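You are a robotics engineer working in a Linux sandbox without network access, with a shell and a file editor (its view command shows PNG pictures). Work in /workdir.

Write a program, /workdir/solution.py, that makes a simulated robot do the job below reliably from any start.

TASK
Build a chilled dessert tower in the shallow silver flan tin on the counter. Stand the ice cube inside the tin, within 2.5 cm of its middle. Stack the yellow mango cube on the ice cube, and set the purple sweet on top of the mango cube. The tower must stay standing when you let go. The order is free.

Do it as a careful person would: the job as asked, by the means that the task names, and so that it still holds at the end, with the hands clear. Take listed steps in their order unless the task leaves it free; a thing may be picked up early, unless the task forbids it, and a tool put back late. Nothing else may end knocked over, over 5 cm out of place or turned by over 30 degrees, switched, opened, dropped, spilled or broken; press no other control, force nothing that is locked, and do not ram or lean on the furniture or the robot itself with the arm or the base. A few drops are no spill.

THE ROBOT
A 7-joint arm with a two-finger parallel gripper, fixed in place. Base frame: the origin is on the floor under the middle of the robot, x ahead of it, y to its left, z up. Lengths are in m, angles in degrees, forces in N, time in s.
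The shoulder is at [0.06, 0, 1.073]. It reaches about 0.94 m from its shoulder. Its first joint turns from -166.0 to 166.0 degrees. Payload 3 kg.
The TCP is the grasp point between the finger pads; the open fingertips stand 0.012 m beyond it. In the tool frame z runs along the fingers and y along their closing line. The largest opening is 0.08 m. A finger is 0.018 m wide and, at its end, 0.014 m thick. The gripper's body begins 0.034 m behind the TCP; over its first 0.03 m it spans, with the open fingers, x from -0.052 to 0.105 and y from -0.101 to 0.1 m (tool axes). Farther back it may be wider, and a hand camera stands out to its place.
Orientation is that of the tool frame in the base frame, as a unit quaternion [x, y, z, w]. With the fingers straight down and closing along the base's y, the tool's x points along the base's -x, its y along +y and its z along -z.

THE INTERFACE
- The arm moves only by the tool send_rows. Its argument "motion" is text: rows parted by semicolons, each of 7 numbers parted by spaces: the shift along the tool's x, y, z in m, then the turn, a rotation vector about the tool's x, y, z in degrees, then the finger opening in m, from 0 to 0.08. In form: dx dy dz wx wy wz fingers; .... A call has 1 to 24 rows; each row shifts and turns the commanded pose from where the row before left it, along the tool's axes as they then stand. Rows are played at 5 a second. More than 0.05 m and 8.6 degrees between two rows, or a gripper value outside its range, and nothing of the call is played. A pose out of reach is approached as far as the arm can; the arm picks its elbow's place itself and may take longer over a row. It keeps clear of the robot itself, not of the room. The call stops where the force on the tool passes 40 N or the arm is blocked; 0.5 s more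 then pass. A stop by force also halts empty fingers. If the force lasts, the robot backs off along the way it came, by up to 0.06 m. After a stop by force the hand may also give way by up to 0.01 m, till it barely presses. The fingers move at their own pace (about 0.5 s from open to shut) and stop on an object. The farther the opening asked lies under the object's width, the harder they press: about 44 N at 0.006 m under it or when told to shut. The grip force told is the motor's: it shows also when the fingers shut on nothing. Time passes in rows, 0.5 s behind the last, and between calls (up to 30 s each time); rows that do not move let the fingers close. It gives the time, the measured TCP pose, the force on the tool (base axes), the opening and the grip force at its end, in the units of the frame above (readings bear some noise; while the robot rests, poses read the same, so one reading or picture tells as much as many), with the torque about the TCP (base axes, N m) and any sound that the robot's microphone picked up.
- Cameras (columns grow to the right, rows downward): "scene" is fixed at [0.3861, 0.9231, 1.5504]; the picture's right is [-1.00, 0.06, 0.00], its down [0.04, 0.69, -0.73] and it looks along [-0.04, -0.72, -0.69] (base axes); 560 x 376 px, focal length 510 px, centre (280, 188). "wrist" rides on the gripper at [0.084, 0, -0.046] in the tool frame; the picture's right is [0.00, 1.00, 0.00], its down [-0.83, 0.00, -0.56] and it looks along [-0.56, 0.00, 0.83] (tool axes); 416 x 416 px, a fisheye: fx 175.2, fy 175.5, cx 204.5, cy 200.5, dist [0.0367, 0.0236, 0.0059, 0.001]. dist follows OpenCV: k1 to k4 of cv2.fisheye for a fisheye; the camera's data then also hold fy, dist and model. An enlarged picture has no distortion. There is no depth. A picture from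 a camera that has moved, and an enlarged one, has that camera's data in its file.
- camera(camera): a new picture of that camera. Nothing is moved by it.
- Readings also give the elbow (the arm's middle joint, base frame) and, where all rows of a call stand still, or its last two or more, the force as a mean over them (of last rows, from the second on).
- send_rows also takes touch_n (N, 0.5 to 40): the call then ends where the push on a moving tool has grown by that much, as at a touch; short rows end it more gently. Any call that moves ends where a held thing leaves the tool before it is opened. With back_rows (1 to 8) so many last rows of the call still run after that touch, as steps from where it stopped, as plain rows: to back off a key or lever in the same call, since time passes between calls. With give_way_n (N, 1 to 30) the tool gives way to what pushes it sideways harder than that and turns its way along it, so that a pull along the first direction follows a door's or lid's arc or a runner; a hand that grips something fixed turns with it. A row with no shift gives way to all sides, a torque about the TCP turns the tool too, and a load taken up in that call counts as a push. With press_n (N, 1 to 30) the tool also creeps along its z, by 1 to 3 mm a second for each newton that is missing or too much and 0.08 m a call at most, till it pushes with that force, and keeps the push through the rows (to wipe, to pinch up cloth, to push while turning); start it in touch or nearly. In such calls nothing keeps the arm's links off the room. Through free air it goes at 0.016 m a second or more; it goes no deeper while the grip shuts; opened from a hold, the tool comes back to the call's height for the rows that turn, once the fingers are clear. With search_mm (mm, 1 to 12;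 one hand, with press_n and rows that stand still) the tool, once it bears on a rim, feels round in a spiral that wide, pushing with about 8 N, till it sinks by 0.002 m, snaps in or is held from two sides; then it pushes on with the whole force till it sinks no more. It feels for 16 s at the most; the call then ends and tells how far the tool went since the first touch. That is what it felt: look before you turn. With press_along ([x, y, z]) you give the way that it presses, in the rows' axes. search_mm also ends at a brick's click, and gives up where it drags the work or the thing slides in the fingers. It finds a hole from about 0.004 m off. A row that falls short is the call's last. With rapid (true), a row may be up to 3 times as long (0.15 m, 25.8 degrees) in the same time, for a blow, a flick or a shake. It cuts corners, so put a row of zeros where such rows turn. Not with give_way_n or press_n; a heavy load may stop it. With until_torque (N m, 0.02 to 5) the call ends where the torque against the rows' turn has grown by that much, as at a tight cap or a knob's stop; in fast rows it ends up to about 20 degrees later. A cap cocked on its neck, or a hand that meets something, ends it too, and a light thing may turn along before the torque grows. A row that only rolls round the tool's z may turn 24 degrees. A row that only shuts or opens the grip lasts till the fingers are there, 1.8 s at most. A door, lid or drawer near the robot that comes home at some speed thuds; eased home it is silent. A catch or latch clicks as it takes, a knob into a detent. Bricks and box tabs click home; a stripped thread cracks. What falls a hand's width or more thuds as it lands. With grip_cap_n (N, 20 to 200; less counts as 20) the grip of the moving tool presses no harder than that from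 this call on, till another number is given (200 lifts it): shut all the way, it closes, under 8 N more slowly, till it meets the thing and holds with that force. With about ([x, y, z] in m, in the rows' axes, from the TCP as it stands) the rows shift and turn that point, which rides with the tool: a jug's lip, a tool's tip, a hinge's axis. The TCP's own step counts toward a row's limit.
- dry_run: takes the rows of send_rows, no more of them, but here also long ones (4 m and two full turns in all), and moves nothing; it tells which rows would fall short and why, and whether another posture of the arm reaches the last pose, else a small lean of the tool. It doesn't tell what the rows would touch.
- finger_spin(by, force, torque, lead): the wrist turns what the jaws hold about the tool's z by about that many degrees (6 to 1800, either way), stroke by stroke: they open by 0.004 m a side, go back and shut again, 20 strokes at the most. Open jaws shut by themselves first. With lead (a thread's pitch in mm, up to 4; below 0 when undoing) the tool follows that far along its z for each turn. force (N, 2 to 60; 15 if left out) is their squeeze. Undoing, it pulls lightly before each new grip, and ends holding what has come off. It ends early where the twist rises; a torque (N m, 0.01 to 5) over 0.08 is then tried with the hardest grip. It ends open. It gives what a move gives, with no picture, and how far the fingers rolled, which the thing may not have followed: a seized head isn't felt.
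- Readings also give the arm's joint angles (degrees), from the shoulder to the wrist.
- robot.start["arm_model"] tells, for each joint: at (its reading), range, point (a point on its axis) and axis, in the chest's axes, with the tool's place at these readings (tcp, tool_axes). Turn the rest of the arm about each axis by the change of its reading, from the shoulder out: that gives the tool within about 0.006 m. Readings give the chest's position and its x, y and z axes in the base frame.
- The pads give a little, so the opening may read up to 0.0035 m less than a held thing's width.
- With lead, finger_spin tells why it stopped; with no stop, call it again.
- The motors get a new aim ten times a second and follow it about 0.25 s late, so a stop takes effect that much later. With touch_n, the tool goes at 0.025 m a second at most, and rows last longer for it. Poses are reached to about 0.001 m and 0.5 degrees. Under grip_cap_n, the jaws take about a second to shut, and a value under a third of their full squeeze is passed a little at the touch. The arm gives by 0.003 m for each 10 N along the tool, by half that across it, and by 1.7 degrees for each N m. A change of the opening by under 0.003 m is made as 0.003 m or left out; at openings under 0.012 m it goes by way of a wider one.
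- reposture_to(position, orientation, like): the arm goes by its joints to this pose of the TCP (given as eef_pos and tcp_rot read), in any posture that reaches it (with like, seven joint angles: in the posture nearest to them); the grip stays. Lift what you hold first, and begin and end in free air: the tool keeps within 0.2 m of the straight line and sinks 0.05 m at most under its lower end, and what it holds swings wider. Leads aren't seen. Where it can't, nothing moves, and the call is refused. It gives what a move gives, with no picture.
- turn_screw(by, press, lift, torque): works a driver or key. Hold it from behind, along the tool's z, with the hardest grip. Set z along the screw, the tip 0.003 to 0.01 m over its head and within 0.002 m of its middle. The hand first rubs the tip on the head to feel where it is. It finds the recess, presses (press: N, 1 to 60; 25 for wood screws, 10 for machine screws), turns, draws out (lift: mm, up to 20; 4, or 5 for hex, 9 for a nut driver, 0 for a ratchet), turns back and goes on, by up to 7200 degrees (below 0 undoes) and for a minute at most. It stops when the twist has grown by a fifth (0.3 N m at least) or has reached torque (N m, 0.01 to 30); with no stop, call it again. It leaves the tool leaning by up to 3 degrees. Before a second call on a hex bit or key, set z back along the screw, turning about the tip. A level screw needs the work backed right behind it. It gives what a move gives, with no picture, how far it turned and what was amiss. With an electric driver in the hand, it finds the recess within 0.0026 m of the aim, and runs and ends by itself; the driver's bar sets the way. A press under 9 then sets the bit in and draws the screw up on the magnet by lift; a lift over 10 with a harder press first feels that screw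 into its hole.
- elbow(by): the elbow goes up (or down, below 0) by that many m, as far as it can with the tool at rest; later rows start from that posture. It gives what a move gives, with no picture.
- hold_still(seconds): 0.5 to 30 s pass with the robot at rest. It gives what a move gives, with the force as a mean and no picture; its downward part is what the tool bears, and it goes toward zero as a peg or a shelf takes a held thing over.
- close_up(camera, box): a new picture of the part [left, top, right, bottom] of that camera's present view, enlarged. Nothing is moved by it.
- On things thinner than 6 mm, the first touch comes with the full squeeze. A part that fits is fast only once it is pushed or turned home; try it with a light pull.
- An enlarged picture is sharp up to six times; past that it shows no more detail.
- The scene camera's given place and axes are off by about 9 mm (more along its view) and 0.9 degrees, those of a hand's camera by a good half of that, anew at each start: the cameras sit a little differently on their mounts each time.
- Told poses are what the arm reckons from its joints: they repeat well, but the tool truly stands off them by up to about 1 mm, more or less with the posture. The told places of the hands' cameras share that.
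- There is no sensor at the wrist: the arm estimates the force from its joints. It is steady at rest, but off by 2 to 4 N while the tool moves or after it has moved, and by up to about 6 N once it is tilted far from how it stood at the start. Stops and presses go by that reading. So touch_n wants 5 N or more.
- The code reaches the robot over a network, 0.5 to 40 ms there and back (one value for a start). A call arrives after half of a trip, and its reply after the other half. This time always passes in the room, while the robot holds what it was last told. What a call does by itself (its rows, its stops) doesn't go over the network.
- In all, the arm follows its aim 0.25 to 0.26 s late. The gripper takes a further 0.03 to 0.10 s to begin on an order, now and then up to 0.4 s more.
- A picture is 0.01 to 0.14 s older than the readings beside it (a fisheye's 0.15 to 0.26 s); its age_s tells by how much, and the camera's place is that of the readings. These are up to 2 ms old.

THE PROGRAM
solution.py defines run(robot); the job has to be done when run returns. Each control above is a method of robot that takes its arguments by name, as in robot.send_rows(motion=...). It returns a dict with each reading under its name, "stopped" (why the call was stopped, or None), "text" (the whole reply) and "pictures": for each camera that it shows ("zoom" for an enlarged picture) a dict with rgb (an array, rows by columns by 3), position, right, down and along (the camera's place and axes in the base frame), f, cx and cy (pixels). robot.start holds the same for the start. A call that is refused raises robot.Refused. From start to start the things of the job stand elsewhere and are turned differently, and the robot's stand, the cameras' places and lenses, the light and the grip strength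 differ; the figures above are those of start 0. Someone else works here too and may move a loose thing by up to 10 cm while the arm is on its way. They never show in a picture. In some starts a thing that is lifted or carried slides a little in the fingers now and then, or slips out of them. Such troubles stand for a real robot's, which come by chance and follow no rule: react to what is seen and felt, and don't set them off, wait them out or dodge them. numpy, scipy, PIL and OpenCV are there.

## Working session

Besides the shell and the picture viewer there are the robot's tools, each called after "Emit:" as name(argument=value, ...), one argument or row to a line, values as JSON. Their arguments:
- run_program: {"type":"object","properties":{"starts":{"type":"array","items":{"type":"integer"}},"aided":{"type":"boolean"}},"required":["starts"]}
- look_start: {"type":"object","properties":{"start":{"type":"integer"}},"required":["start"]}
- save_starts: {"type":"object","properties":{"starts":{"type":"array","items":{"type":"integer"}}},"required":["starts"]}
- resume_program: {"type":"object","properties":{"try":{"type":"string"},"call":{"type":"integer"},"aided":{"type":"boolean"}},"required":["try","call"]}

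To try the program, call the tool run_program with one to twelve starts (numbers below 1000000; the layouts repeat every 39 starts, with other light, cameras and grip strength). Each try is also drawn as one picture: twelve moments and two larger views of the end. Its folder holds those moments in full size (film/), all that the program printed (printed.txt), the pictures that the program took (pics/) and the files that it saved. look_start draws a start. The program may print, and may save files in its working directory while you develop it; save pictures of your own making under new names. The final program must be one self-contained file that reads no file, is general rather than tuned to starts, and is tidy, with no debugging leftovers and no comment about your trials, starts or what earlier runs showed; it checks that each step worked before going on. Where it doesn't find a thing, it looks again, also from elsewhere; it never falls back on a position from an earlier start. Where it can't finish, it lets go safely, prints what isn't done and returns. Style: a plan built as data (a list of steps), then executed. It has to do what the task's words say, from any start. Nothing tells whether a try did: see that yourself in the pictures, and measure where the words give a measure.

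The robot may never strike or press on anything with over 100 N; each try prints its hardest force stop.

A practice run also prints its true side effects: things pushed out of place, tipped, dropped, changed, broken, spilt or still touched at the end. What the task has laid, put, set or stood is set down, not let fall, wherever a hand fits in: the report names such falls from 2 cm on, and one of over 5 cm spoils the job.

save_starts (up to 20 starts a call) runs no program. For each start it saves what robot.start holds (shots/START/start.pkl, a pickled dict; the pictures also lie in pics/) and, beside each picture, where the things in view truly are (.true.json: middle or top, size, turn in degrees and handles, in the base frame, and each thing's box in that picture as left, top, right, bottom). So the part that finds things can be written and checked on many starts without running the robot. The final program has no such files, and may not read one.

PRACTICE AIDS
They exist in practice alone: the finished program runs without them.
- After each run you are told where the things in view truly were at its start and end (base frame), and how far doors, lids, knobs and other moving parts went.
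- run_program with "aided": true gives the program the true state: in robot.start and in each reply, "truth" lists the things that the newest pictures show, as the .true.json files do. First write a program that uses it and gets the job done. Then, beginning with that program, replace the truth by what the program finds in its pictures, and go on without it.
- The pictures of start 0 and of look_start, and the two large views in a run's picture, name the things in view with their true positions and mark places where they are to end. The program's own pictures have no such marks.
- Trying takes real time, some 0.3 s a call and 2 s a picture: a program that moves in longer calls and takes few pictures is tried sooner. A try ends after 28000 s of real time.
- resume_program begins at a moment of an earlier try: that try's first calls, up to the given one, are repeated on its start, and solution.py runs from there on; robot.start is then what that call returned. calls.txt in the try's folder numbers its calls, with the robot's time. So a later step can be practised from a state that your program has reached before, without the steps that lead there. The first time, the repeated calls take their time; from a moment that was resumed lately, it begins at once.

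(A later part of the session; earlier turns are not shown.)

```bash
cd /workdir; mkdir -p dev; cat > dev/ov.py <<'E'
import pickle,json,numpy as np,cv2,sys
ims=[]
for s in range(39):
    d=pickle.load(open(f'shots/{s}/start.pkl','rb'))
    t=json.load(open(f'shots/{s}/pics/000_scene.true.json'))
    print(s,d['eef_pos'],d['tcp_rot'],d['chest position'],d['joint angles'],d['pictures']['scene']['position'],d['pictures']['scene']['f'])
    for th in t['things']: print('    ',{k:v for k,v in th.items()})
    im=d['pictures']['scene']['rgb'][:,:,::-1].copy()
    cv2.putText(im,str(s),(5,20),0,0.7,(0,255,0),2)
    ims.append(im)
ims+= [ims[0]*0]*9
for k in range(4):
    cv2.imwrite(f'dev/ov{k}.png',np.vstack([np.hstack(ims[k*12+r*3:k*12+r*3+3]) for r in range(4)]))
E
python dev/ov.py
```

```text
0 [0.1247, 0.4299, 1.1998] [0.0, 1.0, 0.0, 0.0] [0.0, -0.0001, 1.073] [75.2, -22.8, 5.2, 123.3, 2.1, 79.5, 79.6] [0.3861 0.9231 1.5504] 510.3
     {'name': 'ice cube', 'centre': [0.344, 0.419, 0.913], 'size': [0.03, 0.03, 0.026], 'yaw': -112.0, 'tilt': 0, 'foot_top_z': [0.9, 0.926], 'box': [271, 248, 293, 274]}
     {'name': 'llanera', 'top': [0.506, 0.498, 0.904], 'size': [0.074, 0.051], 'yaw': -137.0}
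     {'name': 'frozen mango chunk', 'centre': [0.442, 0.332, 0.91], 'size': [0.028, 0.024, 0.02], 'yaw': -26.0, 'tilt': 0, 'foot_top_z': [0.9, 0.92], 'box': [211, 216, 231, 235]}
     {'name': 'milk sweet', 'centre': [0.589, 0.378, 0.906], 'size': [0.034, 0.02, 0.013], 'yaw': -10.0, 'tilt': 0, 'foot_top_z': [0.9, 0.913], 'box': [114, 247, 148, 260]}
1 [0.2011, 0.4095, 1.1359] [0.0, 1.0, 0.0, 0.0] [0.0, 0.0001, 1.073] [70.5, -22.4, 0.4, 132.4, 0.2, 70.0, 70.9] [-0.3581  0.5866  1.6664] 516.5
     {'name': 'ice cube', 'centre': [0.033, 0.804, 0.913], 'size': [0.03, 0.03, 0.026], 'yaw': -91.0, 'tilt': 0, 'foot_top_z': [0.9, 0.926], 'box': [120, 279, 143, 302]}
     {'name': 'llanera', 'top': [0.085, 0.531, 0.904], 'size': [0.074, 0.051], 'yaw': 129.0}
     {'name': 'frozen mango chunk', 'centre': [0.09, 0.701, 0.91], 'size': [0.028, 0.024, 0.02], 'yaw': 38.0, 'tilt': 0, 'foot_top_z': [0.9, 0.92], 'box': [187, 246, 207, 267]}
     {'name': 'milk sweet', 'centre': [0.191, 0.806, 0.906], 'size': [0.034, 0.02, 0.013], 'yaw': 52.0, 'tilt': 0, 'foot_top_z': [0.9, 0.913], 'box': [128, 203, 155, 223]}
     {'name': 'flan mould', 'centre': [0.085, 0.531, 0.918], 'size': [0.122, 0.08, 0.036], 'yaw': 129.0, 'tilt': 0, 'foot_top_z': [0.9, 0.936], 'box': [265, 220, 329, 280]}
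2 [0.5031, 0.2339, 1.1486] [0.0, 1.0, 0.001, 0.0] [-0.0002, -0.0, 1.073] [26.3, -10.7, 1.4, 119.1, 0.3, 71.5, 27.6] [-0.489   0.517   1.4812] 516.5
     {'name': 'ice cube', 'centre': [0.125, 0.444, 0.913], 'size': [0.03, 0.03, 0.026], 'yaw': 171.0, 'tilt': 0, 'foot_top_z': [0.9, 0.926], 'box': [279, 271, 299, 295]}
     {'name': 'llanera', 'top': [0.086, 0.745, 0.904], 'size': [0.074, 0.051], 'yaw': 91.0}
     {'name': 'frozen mango chunk', 'centre': [0.374, 0.365, 0.91], 'size': [0.028, 0.024, 0.02], 'yaw': 32.0, 'tilt': 0, 'foot_top_z': [0.9, 0.92], 'box': [309, 191, 326, 206]}
     {'name': 'milk sweet', 'centre': [0.401, 0.42, 0.906], 'size': [0.034, 0.02, 0.013], 'yaw': -147.0, 'tilt': 0, 'foot_top_z': [0.9, 0.913], 'box': [279, 186, 300, 200]}
     {'name': 'far hob left knob', 'centre': [0.762, 0.47, 0.917], 'handles': [[0.762, 0.47, 0.926]], 'moves': 'turns', 'axis': [0.0, 0.0, -1.0], 'pivot': [0.762, 0.47, 0.908], 'now': 0.0, 'shut_open': [0.0, 160.0], 'box': [252, 111, 267, 122]}
3 [0.0914, 0.5517, 1.1451] [0.0, 1.0, 0.0, 0.0] [0.0, 0.0, 1.0731] [82.6, -1.6, 4.1, 109.4, 0.1, 72.2, 86.7] [0.8067 0.5552 1.7002] 445.7
     {'name': 'ice cube', 'centre': [0.5, 0.609, 0.913], 'size': [0.03, 0.03, 0.026], 'yaw': -169.0, 'tilt': 0, 'foot_top_z': [0.9, 0.926], 'box': [364, 290, 383, 311]}
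     {'name': 'llanera', 'top': [0.484, 0.459, 0.904], 'size': [0.074, 0.051], 'yaw': -117.0}
     {'name': 'frozen mango chunk', 'centre': [0.661, 0.374, 0.91], 'size': [0.028, 0.024, 0.02], 'yaw': -66.0, 'tilt': 0, 'foot_top_z': [0.9, 0.92], 'box': [210, 331, 227, 348]}
     {'name': 'milk sweet', 'centre': [0.377, 0.421, 0.906], 'size': [0.034, 0.02, 0.013], 'yaw': -177.0, 'tilt': 0, 'foot_top_z': [0.9, 0.913], 'box': [290, 204, 306, 227]}
     {'name': 'middle hob right knob', 'centre': [0.19, 0.828, 0.917], 'handles': [[0.19, 0.828, 0.926]], 'moves': 'turns', 'axis': [0.0, 0.0, -1.0], 'pivot': [0.19, 0.828, 0.908], 'now': 0.0, 'shut_open': [0.0, 160.0], 'box': [503, 187, 525, 208]}
     {'name': 'middle hob left knob', 'centre': [0.121, 0.897, 0.917], 'handles': [[0.121, 0.897, 0.926]], 'moves': 'turns', 'axis': [0.0, 0.0, -1.0], 'pivot': [0.121, 0.897, 0.908], 'now': 0.0, 'shut_open': [0.0, 160.0], 'box': [540, 171, 560, 191]}
4 [0.139, 0.3914, 1.161] [0.002, 1.0, 0.0, 0.0] [-0.0001, -0.0001, 1.073] [75.6, -28.9, 2.5, 134.1, 1.3, 74.8, 77.6] [-0.3589  0.6649  1.6653] 516.5
     {'name': 'ice cube', 'centre': [0.01, 0.813, 0.913], 'size': [0.03, 0.03, 0.026], 'yaw': 162.0, 'tilt': 0, 'foot_top_z': [0.9, 0.926], 'box': [122, 282, 147, 306]}
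     {'name': 'llanera', 'top': [0.157, 0.659, 0.904], 'size': [0.074, 0.051], 'yaw': -180.0}
     {'name': 'frozen mango chunk', 'centre': [0.161, 0.568, 0.91], 'size': [0.028, 0.024, 0.02], 'yaw': -137.0, 'tilt': 0, 'foot_top_z': [0.9, 0.92], 'box': [259, 181, 278, 201]}
     {'name': 'milk sweet', 'centre': [0.044, 0.553, 0.906], 'size': [0.034, 0.02, 0.013], 'yaw': -6.0, 'tilt': 0, 'foot_top_z': [0.9, 0.913], 'box': [284, 233, 298, 261]}
     {'name': 'flan mould', 'centre': [0.157, 0.659, 0.918], 'size': [0.122, 0.08, 0.036], 'yaw': -180.0, 'tilt': 0, 'foot_top_z': [0.9, 0.936], 'box': [192, 166, 242, 229]}
5 [0.3473, 0.1586, 1.1493] [0.0, 1.0, 0.0, 0.0] [0.0001, 0.0001, 1.0731] [24.0, -42.6, 3.8, 145.4, 2.7, 77.2, 26.2] [0.9701 0.0368 1.5703] 516.5
     {'name': 'ice cube', 'centre': [0.431, 0.548, 0.913], 'size': [0.03, 0.03, 0.026], 'yaw': -3.0, 'tilt': 0, 'foot_top_z': [0.9, 0.926], 'box': [315, 185, 336, 207]}
     {'name': 'llanera', 'top': [0.569, 0.648, 0.904], 'size': [0.074, 0.051], 'yaw': -17.0}
     {'name': 'frozen mango chunk', 'centre': [0.519, 0.328, 0.91], 'size': [0.028, 0.024, 0.02], 'yaw': -75.0, 'tilt': 0, 'foot_top_z': [0.9, 0.92], 'box': [244, 268, 265, 291]}
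     {'name': 'milk sweet', 'centre': [0.722, 0.441, 0.906], 'size': [0.034, 0.02, 0.013], 'yaw': 49.0, 'tilt': 0, 'foot_top_z': [0.9, 0.913], 'box': [376, 327, 412, 342]}
6 [0.2819, 0.3949, 1.1319] [0.0, 1.0, 0.0, 0.0] [-0.0, 0.0001, 1.073] [67.9, -18.8, -6.5, 129.6, -2.3, 69.1, 62.5] [ 0.9461 -0.07    1.4749] 508.5
     {'name': 'ice cube', 'centre': [0.32, 0.411, 0.913], 'size': [0.03, 0.03, 0.026], 'yaw': -165.0, 'tilt': 0, 'foot_top_z': [0.9, 0.926], 'box': [287, 197, 308, 218]}
     {'name': 'llanera', 'top': [0.434, 0.567, 0.904], 'size': [0.074, 0.051], 'yaw': 57.0}
     {'name': 'frozen mango chunk', 'centre': [0.605, 0.284, 0.91], 'size': [0.028, 0.024, 0.02], 'yaw': -27.0, 'tilt': 0, 'foot_top_z': [0.9, 0.92], 'box': [336, 326, 357, 350]}
     {'name': 'milk sweet', 'centre': [0.641, 0.322, 0.906], 'size': [0.034, 0.02, 0.013], 'yaw': -89.0, 'tilt': 0, 'foot_top_z': [0.9, 0.913], 'box': [367, 331, 402, 357]}
     {'name': 'flan mould', 'centre': [0.434, 0.567, 0.918], 'size': [0.122, 0.08, 0.036], 'yaw': 57.0, 'tilt': 0, 'foot_top_z': [0.9, 0.936], 'box': [368, 187, 434, 226]}
     {'name': 'calamansi', 'centre': [0.571, 0.43, 0.913], 'size': [0.03, 0.03, 0.026], 'yaw': -135.0, 'tilt': 0, 'foot_top_z': [0.9, 0.926], 'box': [393, 271, 412, 290]}
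7 [0.3811, 0.3411, 1.1243] [-0.001, 1.0, 0.0, 0.0] [-0.0002, 0.0001, 1.073] [45.0, -15.8, 1.6, 127.9, 0.5, 67.9, 46.3] [0.5705 0.7699 1.7361] 370.4
     {'name': 'ice cube', 'centre': [0.462, 0.646, 0.913], 'size': [0.03, 0.03, 0.026], 'yaw': 9.0, 'tilt': 0, 'foot_top_z': [0.9, 0.926], 'box': [290, 313, 308, 334]}
     {'name': 'llanera', 'top': [0.462, 0.499, 0.904], 'size': [0.074, 0.051], 'yaw': -6.0}
     {'name': 'frozen mango chunk', 'centre': [0.554, 0.195, 0.91], 'size': [0.028, 0.024, 0.02], 'yaw': -47.0, 'tilt': 0, 'foot_top_z': [0.9, 0.92], 'box': [196, 162, 209, 175]}
     {'name': 'milk sweet', 'centre': [0.291, 0.398, 0.906], 'size': [0.034, 0.02, 0.013], 'yaw': 74.0, 'tilt': 0, 'foot_top_z': [0.9, 0.913], 'box': [320, 193, 330, 212]}
     {'name': 'flan mould', 'centre': [0.462, 0.499, 0.918], 'size': [0.122, 0.08, 0.036], 'yaw': -6.0, 'tilt': 0, 'foot_top_z': [0.9, 0.936], 'box': [248, 239, 301, 278]}
     {'name': 'calamansi', 'centre': [0.604, 0.541, 0.913], 'size': [0.03, 0.03, 0.026], 'yaw': -135.0, 'tilt': 0, 'foot_top_z': [0.9, 0.926], 'box': [213, 293, 227, 307]}
8 [0.3154, 0.395, 1.2199] [0.0, 1.0, 0.0, 0.0] [-0.0001, -0.0001, 1.073] [54.9, -16.3, 1.9, 114.4, 0.5, 81.9, 56.7] [-0.4119  0.3046  1.5281] 516.5
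     {'name': 'ice cube', 'centre': [0.058, 0.559, 0.913], 'size': [0.03, 0.03, 0.026], 'yaw': -12.0, 'tilt': 0, 'foot_top_z': [0.9, 0.926], 'box': [258, 291, 284, 320]}
     {'name': 'llanera', 'top': [0.089, 0.848, 0.904], 'size': [0.074, 0.051], 'yaw': -13.0}
     {'name': 'frozen mango chunk', 'centre': [0.23, 0.77, 0.91], 'size': [0.028, 0.024, 0.02], 'yaw': 59.0, 'tilt': 0, 'foot_top_z': [0.9, 0.92], 'box': [207, 198, 224, 215]}
     {'name': 'milk sweet', 'centre': [0.013, 0.683, 0.906], 'size': [0.034, 0.02, 0.013], 'yaw': 108.0, 'tilt': 0, 'foot_top_z': [0.9, 0.913], 'box': [170, 293, 205, 307]}
9 [0.3153, 0.4627, 1.1202] [0.0, 1.0, 0.0, 0.0] [-0.0001, -0.0, 1.0731] [59.4, -5.2, 1.6, 117.3, 0.1, 67.9, 61.1] [ 0.5468 -0.1849  1.5819] 516.5
     {'name': 'ice cube', 'centre': [0.386, 0.368, 0.913], 'size': [0.03, 0.03, 0.026], 'yaw': -28.0, 'tilt': 0, 'foot_top_z': [0.9, 0.926], 'box': [259, 255, 283, 280]}
     {'name': 'llanera', 'top': [0.518, 0.375, 0.904], 'size': [0.074, 0.051], 'yaw': 128.0}
     {'name': 'frozen mango chunk', 'centre': [0.651, 0.364, 0.91], 'size': [0.028, 0.024, 0.02], 'yaw': 152.0, 'tilt': 0, 'foot_top_z': [0.9, 0.92], 'box': [418, 292, 440, 315]}
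     {'name': 'milk sweet', 'centre': [0.365, 0.491, 0.906], 'size': [0.034, 0.02, 0.013], 'yaw': -149.0, 'tilt': 0, 'foot_top_z': [0.9, 0.913], 'box': [264, 213, 292, 226]}
     {'name': 'flan mould', 'centre': [0.518, 0.375, 0.918], 'size': [0.122, 0.08, 0.036], 'yaw': 128.0, 'tilt': 0, 'foot_top_z': [0.9, 0.936], 'box': [321, 245, 379, 309]}
     {'name': 'calamansi', 'centre': [0.6, 0.546, 0.913], 'size': [0.03, 0.03, 0.026], 'yaw': -135.0, 'tilt': 0, 'foot_top_z': [0.9, 0.926], 'box': [398, 213, 414, 228]}
     {'name': 'middle hob right knob', 'centre': [0.154, 0.793, 0.917], 'handles': [[0.154, 0.793, 0.926]], 'moves': 'turns', 'axis': [0.0, 0.0, -1.0], 'pivot': [0.154, 0.793, 0.908], 'now': 0.0, 'shut_open': [0.0, 160.0]}
10 [0.4259, 0.0207, 1.1281] [0.0, 1.0, -0.001, 0.0] [0.0001, -0.0002, 1.073] [1.6, -34.7, 1.4, 143.3, 0.7, 71.3, 2.6] [-0.1004  0.6036  1.6165] 516.5
     {'name': 'ice cube', 'centre': [0.404, 0.6, 0.913], 'size': [0.03, 0.03, 0.026], 'yaw': 176.0, 'tilt': 0, 'foot_top_z': [0.9, 0.926], 'box': [120, 332, 145, 361]}
     {'name': 'llanera', 'top': [0.429, 0.271, 0.904], 'size': [0.074, 0.051], 'yaw': 52.0}
     {'name': 'frozen mango chunk', 'centre': [0.67, 0.302, 0.91], 'size': [0.028, 0.024, 0.02], 'yaw': -99.0, 'tilt': 0, 'foot_top_z': [0.9, 0.92], 'box': [232, 180, 247, 195]}
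     {'name': 'milk sweet', 'centre': [0.561, 0.242, 0.906], 'size': [0.034, 0.02, 0.013], 'yaw': 85.0, 'tilt': 0, 'foot_top_z': [0.9, 0.913], 'box': [276, 205, 303, 218]}
     {'name': 'flan mould', 'centre': [0.429, 0.271, 0.918], 'size': [0.122, 0.08, 0.036], 'yaw': 52.0, 'tilt': 0, 'foot_top_z': [0.9, 0.936], 'box': [276, 234, 345, 280]}
11 [0.4325, 0.3399, 1.1845] [0.0, 1.0, 0.0, 0.0] [-0.0, 0.0, 1.0729] [41.7, -10.5, 0.6, 113.6, 0.1, 76.8, 42.3] [-0.2185  0.8319  1.6211] 391.4
     {'name': 'ice cube', 'centre': [0.218, 0.659, 0.913], 'size': [0.03, 0.03, 0.026], 'yaw': -24.0, 'tilt': 0, 'foot_top_z': [0.9, 0.926], 'box': [186, 233, 204, 253]}
     {'name': 'llanera', 'top': [0.019, 0.657, 0.904], 'size': [0.074, 0.051], 'yaw': 0.0}
     {'name': 'frozen mango chunk', 'centre': [0.119, 0.656, 0.91], 'size': [0.028, 0.024, 0.02], 'yaw': 38.0, 'tilt': 0, 'foot_top_z': [0.9, 0.92], 'box': [217, 266, 233, 280]}
     {'name': 'milk sweet', 'centre': [0.06, 0.519, 0.906], 'size': [0.034, 0.02, 0.013], 'yaw': -65.0, 'tilt': 0, 'foot_top_z': [0.9, 0.913], 'box': [285, 241, 301, 263]}
12 [0.3685, 0.4017, 1.1225] [-0.001, 1.0, -0.001, 0.0] [-0.0, -0.0001, 1.0731] [52.3, -9.0, 0.2, 121.2, 0.0, 67.9, 52.4] [ 0.7342 -0.3103  1.5354] 516.5
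     {'name': 'ice cube', 'centre': [0.633, 0.489, 0.913], 'size': [0.03, 0.03, 0.026], 'yaw': -102.0, 'tilt': 0, 'foot_top_z': [0.9, 0.926], 'box': [387, 241, 408, 263]}
     {'name': 'llanera', 'top': [0.593, 0.634, 0.904], 'size': [0.074, 0.051], 'yaw': -148.0}
     {'name': 'frozen mango chunk', 'centre': [0.774, 0.414, 0.91], 'size': [0.028, 0.024, 0.02], 'yaw': -151.0, 'tilt': 0, 'foot_top_z': [0.9, 0.92], 'box': [460, 289, 481, 307]}
     {'name': 'milk sweet', 'centre': [0.445, 0.262, 0.906], 'size': [0.034, 0.02, 0.013], 'yaw': 43.0, 'tilt': 0, 'foot_top_z': [0.9, 0.913], 'box': [244, 301, 276, 316]}
     {'name': 'flan mould', 'centre': [0.593, 0.634, 0.918], 'size': [0.122, 0.08, 0.036], 'yaw': -148.0, 'tilt': 0, 'foot_top_z': [0.9, 0.936], 'box': [366, 188, 422, 223]}
     {'name': 'calamansi', 'centre': [0.699, 0.557, 0.913], 'size': [0.03, 0.03, 0.026], 'yaw': -135.0, 'tilt': 0, 'foot_top_z': [0.9, 0.926], 'box': [430, 232, 446, 247]}
13 [0.3787, 0.1001, 1.1416] [-0.001, 1.0, -0.001, -0.001] [-0.0001, -0.0001, 1.0731] [18.2, -41.2, -0.6, 145.7, -0.4, 75.6, 17.8] [-0.1971  0.4705  1.501 ] 516.5
     {'name': 'ice cube', 'centre': [0.346, 0.337, 0.913], 'size': [0.03, 0.03, 0.026], 'yaw': -60.0, 'tilt': 0, 'foot_top_z': [0.9, 0.926], 'box': [221, 272, 247, 301]}
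     {'name': 'llanera', 'top': [0.369, 0.43, 0.904], 'size': [0.074, 0.051], 'yaw': -54.0}
     {'name': 'frozen mango chunk', 'centre': [0.465, 0.354, 0.91], 'size': [0.028, 0.024, 0.02], 'yaw': 72.0, 'tilt': 0, 'foot_top_z': [0.9, 0.92], 'box': [195, 233, 212, 250]}
     {'name': 'milk sweet', 'centre': [0.313, 0.37, 0.906], 'size': [0.034, 0.02, 0.013], 'yaw': -149.0, 'tilt': 0, 'foot_top_z': [0.9, 0.913], 'box': [203, 299, 236, 324]}
     {'name': 'flan mould', 'centre': [0.369, 0.43, 0.918], 'size': [0.122, 0.08, 0.036], 'yaw': -54.0, 'tilt': 0, 'foot_top_z': [0.9, 0.936], 'box': [132, 256, 203, 324]}
     {'name': 'calamansi', 'centre': [0.539, 0.398, 0.913], 'size': [0.03, 0.03, 0.026], 'yaw': -135.0, 'tilt': 0, 'foot_top_z': [0.9, 0.926], 'box': [160, 211, 177, 228]}
14 [0.3637, 0.1855, 1.1485] [0.0, 1.0, 0.0, 0.0] [0.0001, -0.0, 1.0731] [27.7, -37.1, 3.0, 142.0, 1.9, 75.1, 29.5] [0.1171 0.909  1.4937] 513.8
     {'name': 'ice cube', 'centre': [0.459, 0.616, 0.913], 'size': [0.03, 0.03, 0.026], 'yaw': 19.0, 'tilt': 0, 'foot_top_z': [0.9, 0.926], 'box': [182, 319, 211, 350]}
     {'name': 'llanera', 'top': [0.478, 0.365, 0.904], 'size': [0.074, 0.051], 'yaw': 90.0}
     {'name': 'frozen mango chunk', 'centre': [0.693, 0.516, 0.91], 'size': [0.028, 0.024, 0.02], 'yaw': -6.0, 'tilt': 0, 'foot_top_z': [0.9, 0.92], 'box': [121, 218, 142, 238]}
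     {'name': 'milk sweet', 'centre': [0.651, 0.369, 0.906], 'size': [0.034, 0.02, 0.013], 'yaw': -23.0, 'tilt': 0, 'foot_top_z': [0.9, 0.913], 'box': [198, 184, 219, 202]}
     {'name': 'flan mould', 'centre': [0.478, 0.365, 0.918], 'size': [0.122, 0.08, 0.036], 'yaw': 90.0, 'tilt': 0, 'foot_top_z': [0.9, 0.936], 'box': [259, 194, 318, 251]}
15 [0.2725, 0.4884, 1.127] [-0.001, 1.0, 0.0, 0.001] [-0.0, -0.0001, 1.073] [66.3, -4.7, 0.2, 115.7, -0.1, 69.0, 66.4] [-0.2874  0.7433  1.6808] 516.5
     {'name': 'ice cube', 'centre': [0.124, 0.514, 0.913], 'size': [0.03, 0.03, 0.026], 'yaw': 73.0, 'tilt': 0, 'foot_top_z': [0.9, 0.926], 'box': [297, 216, 316, 238]}
< truncated lines 96-149 >
...', 'centre': [0.445, 0.399, 0.906], 'size': [0.034, 0.02, 0.013], 'yaw': 157.0, 'tilt': 0, 'foot_top_z': [0.9, 0.913], 'box': [224, 273, 255, 287]}
     {'name': 'flan mould', 'centre': [0.349, 0.341, 0.918], 'size': [0.122, 0.08, 0.036], 'yaw': -95.0, 'tilt': 0, 'foot_top_z': [0.9, 0.936], 'box': [262, 209, 309, 269]}
24 [0.4899, -0.0138, 1.1595] [0.0, 1.0, 0.0, 0.001] [-0.0001, -0.0, 1.073] [0.0, -23.4, -1.6, 129.7, -0.7, 73.6, -1.3] [-0.1867  1.0202  1.7491] 516.5
     {'name': 'ice cube', 'centre': [0.43, 0.532, 0.913], 'size': [0.03, 0.03, 0.026], 'yaw': -88.0, 'tilt': 0, 'foot_top_z': [0.9, 0.926], 'box': [244, 269, 262, 289]}
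     {'name': 'llanera', 'top': [0.569, 0.665, 0.904], 'size': [0.074, 0.051], 'yaw': -52.0}
     {'name': 'frozen mango chunk', 'centre': [0.758, 0.499, 0.91], 'size': [0.028, 0.024, 0.02], 'yaw': -14.0, 'tilt': 0, 'foot_top_z': [0.9, 0.92], 'box': [175, 197, 187, 209]}
     {'name': 'milk sweet', 'centre': [0.467, 0.344, 0.906], 'size': [0.034, 0.02, 0.013], 'yaw': 125.0, 'tilt': 0, 'foot_top_z': [0.9, 0.913], 'box': [298, 226, 309, 242]}
25 [0.444, 0.1587, 1.2212] [0.001, 1.0, 0.0, 0.0] [0.0, -0.0001, 1.073] [18.7, -25.9, 2.9, 122.9, 1.3, 83.0, 21.3] [0.0378 0.7707 1.5589] 516.5
     {'name': 'ice cube', 'centre': [0.645, 0.453, 0.913], 'size': [0.03, 0.03, 0.026], 'yaw': -125.0, 'tilt': 0, 'foot_top_z': [0.9, 0.926], 'box': [209, 204, 227, 225]}
     {'name': 'llanera', 'top': [0.561, 0.625, 0.904], 'size': [0.074, 0.051], 'yaw': -90.0}
     {'name': 'frozen mango chunk', 'centre': [0.704, 0.392, 0.91], 'size': [0.028, 0.024, 0.02], 'yaw': 131.0, 'tilt': 0, 'foot_top_z': [0.9, 0.92], 'box': [220, 177, 235, 194]}
     {'name': 'milk sweet', 'centre': [0.574, 0.338, 0.906], 'size': [0.034, 0.02, 0.013], 'yaw': -155.0, 'tilt': 0, 'foot_top_z': [0.9, 0.913], 'box': [277, 204, 306, 219]}
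26 [0.3017, 0.3798, 1.1147] [0.0, 1.0, 0.0, 0.0] [0.0002, 0.0001, 1.0729] [62.2, -18.7, -4.3, 132.1, -1.5, 66.5, 58.8] [ 0.7498 -0.2349  1.4717] 516.5
     {'name': 'ice cube', 'centre': [0.604, 0.405, 0.913], 'size': [0.03, 0.03, 0.026], 'yaw': 17.0, 'tilt': 0, 'foot_top_z': [0.9, 0.926], 'box': [368, 280, 388, 304]}
     {'name': 'llanera', 'top': [0.472, 0.52, 0.904], 'size': [0.074, 0.051], 'yaw': -59.0}
     {'name': 'frozen mango chunk', 'centre': [0.706, 0.404, 0.91], 'size': [0.028, 0.024, 0.02], 'yaw': -144.0, 'tilt': 0, 'foot_top_z': [0.9, 0.92], 'box': [430, 305, 453, 325]}
     {'name': 'milk sweet', 'centre': [0.467, 0.278, 0.906], 'size': [0.034, 0.02, 0.013], 'yaw': -144.0, 'tilt': 0, 'foot_top_z': [0.9, 0.913], 'box': [248, 309, 283, 323]}
     {'name': 'flan mould', 'centre': [0.472, 0.52, 0.918], 'size': [0.122, 0.08, 0.036], 'yaw': -59.0, 'tilt': 0, 'foot_top_z': [0.9, 0.936], 'box': [307, 206, 353, 256]}
     {'name': 'calamansi', 'centre': [0.672, 0.53, 0.913], 'size': [0.03, 0.03, 0.026], 'yaw': -135.0, 'tilt': 0, 'foot_top_z': [0.9, 0.926], 'box': [428, 254, 446, 270]}
27 [0.3697, 0.3478, 1.2143] [0.0, 1.0, 0.001, -0.001] [-0.0, -0.0001, 1.0731] [46.0, -17.2, 1.9, 116.1, 0.7, 81.0, 47.8] [ 0.6714 -0.3376  1.4728] 516.5
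     {'name': 'ice cube', 'centre': [0.267, 0.384, 0.913], 'size': [0.03, 0.03, 0.026], 'yaw': 177.0, 'tilt': 0, 'foot_top_z': [0.9, 0.926], 'box': [221, 188, 241, 208]}
     {'name': 'llanera', 'top': [0.484, 0.247, 0.904], 'size': [0.074, 0.051], 'yaw': 40.0}
     {'name': 'frozen mango chunk', 'centre': [0.701, 0.378, 0.91], 'size': [0.028, 0.024, 0.02], 'yaw': 56.0, 'tilt': 0, 'foot_top_z': [0.9, 0.92], 'box': [452, 245, 474, 265]}
     {'name': 'milk sweet', 'centre': [0.53, 0.151, 0.906], 'size': [0.034, 0.02, 0.013], 'yaw': -113.0, 'tilt': 0, 'foot_top_z': [0.9, 0.913], 'box': [306, 311, 339, 337]}
     {'name': 'flan mould', 'centre': [0.484, 0.247, 0.918], 'size': [0.122, 0.08, 0.036], 'yaw': 40.0, 'tilt': 0, 'foot_top_z': [0.9, 0.936], 'box': [278, 242, 352, 293]}
     {'name': 'calamansi', 'centre': [0.648, 0.427, 0.913], 'size': [0.03, 0.03, 0.026], 'yaw': -135.0, 'tilt': 0, 'foot_top_z': [0.9, 0.926], 'box': [427, 222, 444, 238]}
28 [0.3841, 0.3461, 1.2028] [0.0, 1.0, 0.0, 0.0] [0.0001, 0.0, 1.0731] [46.1, -15.8, 0.7, 116.4, 0.2, 79.4, 46.7] [0.9896 0.0824 1.5562] 516.5
     {'name': 'ice cube', 'centre': [0.373, 0.443, 0.913], 'size': [0.03, 0.03, 0.026], 'yaw': 171.0, 'tilt': 0, 'foot_top_z': [0.9, 0.926], 'box': [240, 189, 260, 211]}
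     {'name': 'llanera', 'top': [0.709, 0.494, 0.904], 'size': [0.074, 0.051], 'yaw': 100.0}
     {'name': 'frozen mango chunk', 'centre': [0.651, 0.61, 0.91], 'size': [0.028, 0.024, 0.02], 'yaw': -180.0, 'tilt': 0, 'foot_top_z': [0.9, 0.92], 'box': [414, 245, 436, 266]}
     {'name': 'milk sweet', 'centre': [0.44, 0.485, 0.906], 'size': [0.034, 0.02, 0.013], 'yaw': -126.0, 'tilt': 0, 'foot_top_z': [0.9, 0.913], 'box': [275, 209, 304, 219]}
     {'name': 'calamansi', 'centre': [0.607, 0.539, 0.913], 'size': [0.03, 0.03, 0.026], 'yaw': -135.0, 'tilt': 0, 'foot_top_z': [0.9, 0.926], 'box': [366, 248, 384, 265]}
29 [-0.0057, 0.4947, 1.2184] [-0.001, 1.0, 0.0, -0.001] [0.0001, 0.0001, 1.0729] [29.7, -23.4, 56.2, 108.8, 19.4, 85.0, 81.7] [0.596  0.3086 1.5954] 516.5
     {'name': 'ice cube', 'centre': [0.023, 0.566, 0.913], 'size': [0.03, 0.03, 0.026], 'yaw': -66.0, 'tilt': 0, 'foot_top_z': [0.9, 0.926], 'box': [247, 205, 269, 229]}
     {'name': 'llanera', 'top': [0.132, 0.602, 0.904], 'size': [0.074, 0.051], 'yaw': 170.0}
     {'name': 'frozen mango chunk', 'centre': [0.303, 0.733, 0.91], 'size': [0.028, 0.024, 0.02], 'yaw': -169.0, 'tilt': 0, 'foot_top_z': [0.9, 0.92], 'box': [420, 288, 444, 311]}
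     {'name': 'milk sweet', 'centre': [0.248, 0.648, 0.906], 'size': [0.034, 0.02, 0.013], 'yaw': -176.0, 'tilt': 0, 'foot_top_z': [0.9, 0.913], 'box': [352, 281, 381, 310]}
     {'name': 'flan mould', 'centre': [0.132, 0.602, 0.918], 'size': [0.122, 0.08, 0.036], 'yaw': 170.0, 'tilt': 0, 'foot_top_z': [0.9, 0.936], 'box': [279, 217, 333, 281]}
30 [0.3458, 0.2675, 1.1469] [0.001, 1.0, 0.0, 0.0] [0.0001, 0.0002, 1.0731] [40.7, -30.3, 2.1, 137.3, 1.1, 73.0, 42.2] [ 0.8435 -0.6097  1.6046] 516.5
     {'name': 'ice cube', 'centre': [0.355, 0.45, 0.913], 'size': [0.03, 0.03, 0.026], 'yaw': -13.0, 'tilt': 0, 'foot_top_z': [0.9, 0.926], 'box': [290, 209, 305, 223]}
     {'name': 'llanera', 'top': [0.408, 0.216, 0.904], 'size': [0.074, 0.051], 'yaw': -100.0}
     {'name': 'frozen mango chunk', 'centre': [0.489, 0.368, 0.91], 'size': [0.028, 0.024, 0.02], 'yaw': -27.0, 'tilt': 0, 'foot_top_z': [0.9, 0.92], 'box': [328, 239, 342, 252]}
     {'name': 'milk sweet', 'centre': [0.67, 0.312, 0.906], 'size': [0.034, 0.02, 0.013], 'yaw': 138.0, 'tilt': 0, 'foot_top_z': [0.9, 0.913], 'box': [394, 273, 414, 289]}
     {'name': 'flan mould', 'centre': [0.408, 0.216, 0.918], 'size': [0.122, 0.08, 0.036], 'yaw': -100.0, 'tilt': 0, 'foot_top_z': [0.9, 0.936], 'box': [251, 248, 297, 289]}
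     {'name': 'calamansi', 'centre': [0.612, 0.4, 0.913], 'size': [0.03, 0.03, 0.026], 'yaw': -135.0, 'tilt': 0, 'foot_top_z': [0.9, 0.926], 'box': [383, 245, 396, 257]}
31 [0.3269, 0.4394, 1.2197] [0.0, 1.0, 0.001, 0.0] [0.0001, -0.0001, 1.073] [58.4, -8.6, 0.3, 106.5, 0.0, 82.0, 58.7] [1.1722 0.1812 1.4423] 469.1
     {'name': 'ice cube', 'centre': [0.487, 0.411, 0.913], 'size': [0.03, 0.03, 0.026], 'yaw': 20.0, 'tilt': 0, 'foot_top_z': [0.9, 0.926], 'box': [294, 214, 315, 235]}
     {'name': 'llanera', 'top': [0.369, 0.447, 0.904], 'size': [0.074, 0.051], 'yaw': -41.0}
     {'name': 'frozen mango chunk', 'centre': [0.788, 0.447, 0.91], 'size': [0.028, 0.024, 0.02], 'yaw': -171.0, 'tilt': 0, 'foot_top_z': [0.9, 0.92], 'box': [384, 332, 409, 358]}
     {'name': 'milk sweet', 'centre': [0.679, 0.308, 0.906], 'size': [0.034, 0.02, 0.013], 'yaw': 105.0, 'tilt': 0, 'foot_top_z': [0.9, 0.913], 'box': [262, 300, 297, 320]}
     {'name': 'flan mould', 'centre': [0.369, 0.447, 0.918], 'size': [0.122, 0.08, 0.036], 'yaw': -41.0, 'tilt': 0, 'foot_top_z': [0.9, 0.936], 'box': [282, 168, 325, 209]}
     {'name': 'calamansi', 'centre': [0.6, 0.617, 0.913], 'size': [0.03, 0.03, 0.026], 'yaw': -135.0, 'tilt': 0, 'foot_top_z': [0.9, 0.926], 'box': [424, 234, 441, 250]}
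32 [-0.0721, 0.4576, 1.2033] [0.0, 1.0, 0.0, 0.0] [-0.0, -0.0002, 1.0729] [65.1, -19.4, 35.0, 115.7, 11.1, 80.5, 96.8] [0.5572 0.0551 1.523 ] 516.5
     {'name': 'ice cube', 'centre': [0.011, 0.475, 0.913], 'size': [0.03, 0.03, 0.026], 'yaw': 134.0, 'tilt': 0, 'foot_top_z': [0.9, 0.926], 'box': [233, 287, 252, 309]}
     {'name': 'llanera', 'top': [-0.003, 0.765, 0.904], 'size': [0.074, 0.051], 'yaw': 1.0}
     {'name': 'frozen mango chunk', 'centre': [0.253, 0.78, 0.91], 'size': [0.028, 0.024, 0.02], 'yaw': -4.0, 'tilt': 0, 'foot_top_z': [0.9, 0.92], 'box': [450, 273, 471, 292]}
     {'name': 'milk sweet', 'centre': [0.046, 0.554, 0.906], 'size': [0.034, 0.02, 0.013], 'yaw': -165.0, 'tilt': 0, 'foot_top_z': [0.9, 0.913], 'box': [275, 281, 304, 297]}
     {'name': 'flan mould', 'centre': [-0.003, 0.765, 0.918], 'size': [0.122, 0.08, 0.036], 'yaw': 1.0, 'tilt': 0, 'foot_top_z': [0.9, 0.936], 'box': [319, 204, 372, 245]}
33 [0.2513, 0.396, 1.2193] [-0.001, 1.0, 0.0, -0.002] [0.0001, -0.0001, 1.073] [61.8, -21.6, 2.0, 119.5, 0.9, 82.2, 63.4] [ 0.7425 -0.2464  1.4859] 516.5
     {'name': 'ice cube', 'centre': [0.31, 0.392, 0.913], 'size': [0.03, 0.03, 0.026], 'yaw': -38.0, 'tilt': 0, 'foot_top_z': [0.9, 0.926], 'box': [216, 218, 236, 240]}
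     {'name': 'llanera', 'top': [0.416, 0.491, 0.904], 'size': [0.074, 0.051], 'yaw': -3.0}
     {'name': 'frozen mango chunk', 'centre': [0.709, 0.491, 0.91], 'size': [0.028, 0.024, 0.02], 'yaw': 34.0, 'tilt': 0, 'foot_top_z': [0.9, 0.92], 'box': [451, 254, 472, 272]}
     {'name': 'milk sweet', 'centre': [0.551, 0.261, 0.906], 'size': [0.034, 0.02, 0.013], 'yaw': 26.0, 'tilt': 0, 'foot_top_z': [0.9, 0.913], 'box': [301, 320, 337, 334]}
     {'name': 'flan mould', 'centre': [0.416, 0.491, 0.918], 'size': [0.122, 0.08, 0.036], 'yaw': -3.0, 'tilt': 0, 'foot_top_z': [0.9, 0.936], 'box': [271, 192, 333, 235]}
     {'name': 'calamansi', 'centre': [0.516, 0.559, 0.913], 'size': [0.03, 0.03, 0.026], 'yaw': -135.0, 'tilt': 0, 'foot_top_z': [0.9, 0.926], 'box': [357, 204, 373, 219]}
34 [0.3459, 0.1914, 1.1871] [-0.002, 1.0, -0.002, 0.001] [-0.0, -0.0001, 1.0729] [27.3, -39.4, 5.0, 137.8, 3.0, 81.5, 30.4] [ 0.5615 -0.282   1.5549] 516.5
     {'name': 'ice cube', 'centre': [0.537, 0.216, 0.913], 'size': [0.03, 0.03, 0.026], 'yaw': -124.0, 'tilt': 0, 'foot_top_z': [0.9, 0.926], 'box': [322, 279, 348, 308]}
     {'name': 'llanera', 'top': [0.432, 0.411, 0.904], 'size': [0.074, 0.051], 'yaw': -89.0}
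     {'name': 'frozen mango chunk', 'centre': [0.682, 0.377, 0.91], 'size': [0.028, 0.024, 0.02], 'yaw': -24.0, 'tilt': 0, 'foot_top_z': [0.9, 0.92], 'box': [419, 224, 440, 243]}
     {'name': 'milk sweet', 'centre': [0.518, 0.153, 0.906], 'size': [0.034, 0.02, 0.013], 'yaw': 39.0, 'tilt': 0, 'foot_top_z': [0.9, 0.913], 'box': [298, 317, 334, 340]}
     {'name': 'flan mould', 'centre': [0.432, 0.411, 0.918], 'size': [0.122, 0.08, 0.036], 'yaw': -89.0, 'tilt': 0, 'foot_top_z': [0.9, 0.936], 'box': [267, 172, 314, 227]}
35 [0.3537, 0.2164, 1.1326] [-0.001, 1.0, 0.0, -0.001] [0.0001, -0.0002, 1.0733] [35.9, -35.1, 0.3, 143.0, 0.3, 72.1, 36.1] [0.9116 0.0485 1.5625] 508.4
     {'name': 'ice cube', 'centre': [0.391, 0.429, 0.913], 'size': [0.03, 0.03, 0.026], 'yaw': -35.0, 'tilt': 0, 'foot_top_z': [0.9, 0.926], 'box': [412, 184, 434, 208]}
     {'name': 'llanera', 'top': [0.472, 0.282, 0.904], 'size': [0.074, 0.051], 'yaw': -18.0}
     {'name': 'frozen mango chunk', 'centre': [0.545, 0.187, 0.91], 'size': [0.028, 0.024, 0.02], 'yaw': 67.0, 'tilt': 0, 'foot_top_z': [0.9, 0.92], 'box': [305, 293, 325, 314]}
     {'name': 'milk sweet', 'centre': [0.566, 0.054, 0.906], 'size': [0.034, 0.02, 0.013], 'yaw': -68.0, 'tilt': 0, 'foot_top_z': [0.9, 0.913], 'box': [207, 323, 246, 353]}
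     {'name': 'flan mould', 'centre': [0.472, 0.282, 0.918], 'size': [0.122, 0.08, 0.036], 'yaw': -18.0, 'tilt': 0, 'foot_top_z': [0.9, 0.936], 'box': [333, 211, 388, 283]}
     {'name': 'calamansi', 'centre': [0.604, 0.321, 0.913], 'size': [0.03, 0.03, 0.026], 'yaw': -135.0, 'tilt': 0, 'foot_top_z': [0.9, 0.926], 'box': [407, 307, 428, 329]}
36 [0.3886, 0.2972, 1.1313] [-0.001, 1.0, 0.0, 0.0] [-0.0001, -0.0, 1.0731] [40.6, -20.4, 1.3, 131.3, 0.5, 69.2, 41.6] [-0.048   0.7045  1.4236] 516.5
     {'name': 'ice cube', 'centre': [0.45, 0.518, 0.913], 'size': [0.03, 0.03, 0.026], 'yaw': -137.0, 'tilt': 0, 'foot_top_z': [0.9, 0.926], 'box': [145, 315, 174, 345]}
     {'name': 'llanera', 'top': [0.572, 0.361, 0.904], 'size': [0.074, 0.051], 'yaw': -148.0}
     {'name': 'frozen mango chunk', 'centre': [0.53, 0.491, 0.91], 'size': [0.028, 0.024, 0.02], 'yaw': -171.0, 'tilt': 0, 'foot_top_z': [0.9, 0.92], 'box': [140, 279, 164, 302]}
     {'name': 'milk sweet', 'centre': [0.542, 0.25, 0.906], 'size': [0.034, 0.02, 0.013], 'yaw': -20.0, 'tilt': 0, 'foot_top_z': [0.9, 0.913], 'box': [269, 221, 287, 240]}
     {'name': 'flan mould', 'centre': [0.572, 0.361, 0.918], 'size': [0.122, 0.08, 0.036], 'yaw': -148.0, 'tilt': 0, 'foot_top_z': [0.9, 0.936], 'box': [176, 216, 248, 264]}
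     {'name': 'calamansi', 'centre': [0.58, 0.637, 0.913], 'size': [0.03, 0.03, 0.026], 'yaw': -135.0, 'tilt': 0, 'foot_top_z': [0.9, 0.926], 'box': [26, 302, 49, 324]}
37 [-0.01, 0.3741, 1.1265] [0.0, 1.0, 0.0, 0.0] [0.0001, -0.0001, 1.0729] [67.6, -36.4, 27.7, 141.0, 16.8, 73.0, 85.4] [0.7049 0.838  1.4546] 516.5
     {'name': 'ice cube', 'centre': [0.019, 0.806, 0.913], 'size': [0.03, 0.03, 0.026], 'yaw': 148.0, 'tilt': 0, 'foot_top_z': [0.9, 0.926], 'box': [350, 243, 375, 268]}
     {'name': 'llanera', 'top': [-0.017, 0.899, 0.904], 'size': [0.074, 0.051], 'yaw': 5.0}
     {'name': 'frozen mango chunk', 'centre': [0.152, 0.719, 0.91], 'size': [0.028, 0.024, 0.02], 'yaw': -164.0, 'tilt': 0, 'foot_top_z': [0.9, 0.92], 'box': [285, 291, 302, 312]}
     {'name': 'milk sweet', 'centre': [0.111, 0.648, 0.906], 'size': [0.034, 0.02, 0.013], 'yaw': 12.0, 'tilt': 0, 'foot_top_z': [0.9, 0.913], 'box': [249, 266, 263, 289]}
38 [-0.1749, 0.3711, 1.2219] [0.0, 1.0, 0.001, -0.001] [-0.0002, -0.0001, 1.0729] [37.2, -54.7, 53.3, 115.7, 41.9, 100.8, 84.6] [0.7416 0.7161 1.8885] 516.5
     {'name': 'ice cube', 'centre': [0.128, 0.82, 0.913], 'size': [0.03, 0.03, 0.026], 'yaw': -18.0, 'tilt': 0, 'foot_top_z': [0.9, 0.926], 'box': [387, 282, 405, 302]}
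     {'name': 'llanera', 'top': [0.128, 0.527, 0.904], 'size': [0.074, 0.051], 'yaw': 3.0}
     {'name': 'frozen mango chunk', 'centre': [0.142, 0.732, 0.91], 'size': [0.028, 0.024, 0.02], 'yaw': 47.0, 'tilt': 0, 'foot_top_z': [0.9, 0.92], 'box': [346, 282, 362, 299]}
     {'name': 'milk sweet', 'centre': [0.098, 0.777, 0.906], 'size': [0.034, 0.02, 0.013], 'yaw': -7.0, 'tilt': 0, 'foot_top_z': [0.9, 0.913], 'box': [370, 268, 383, 289]}
```

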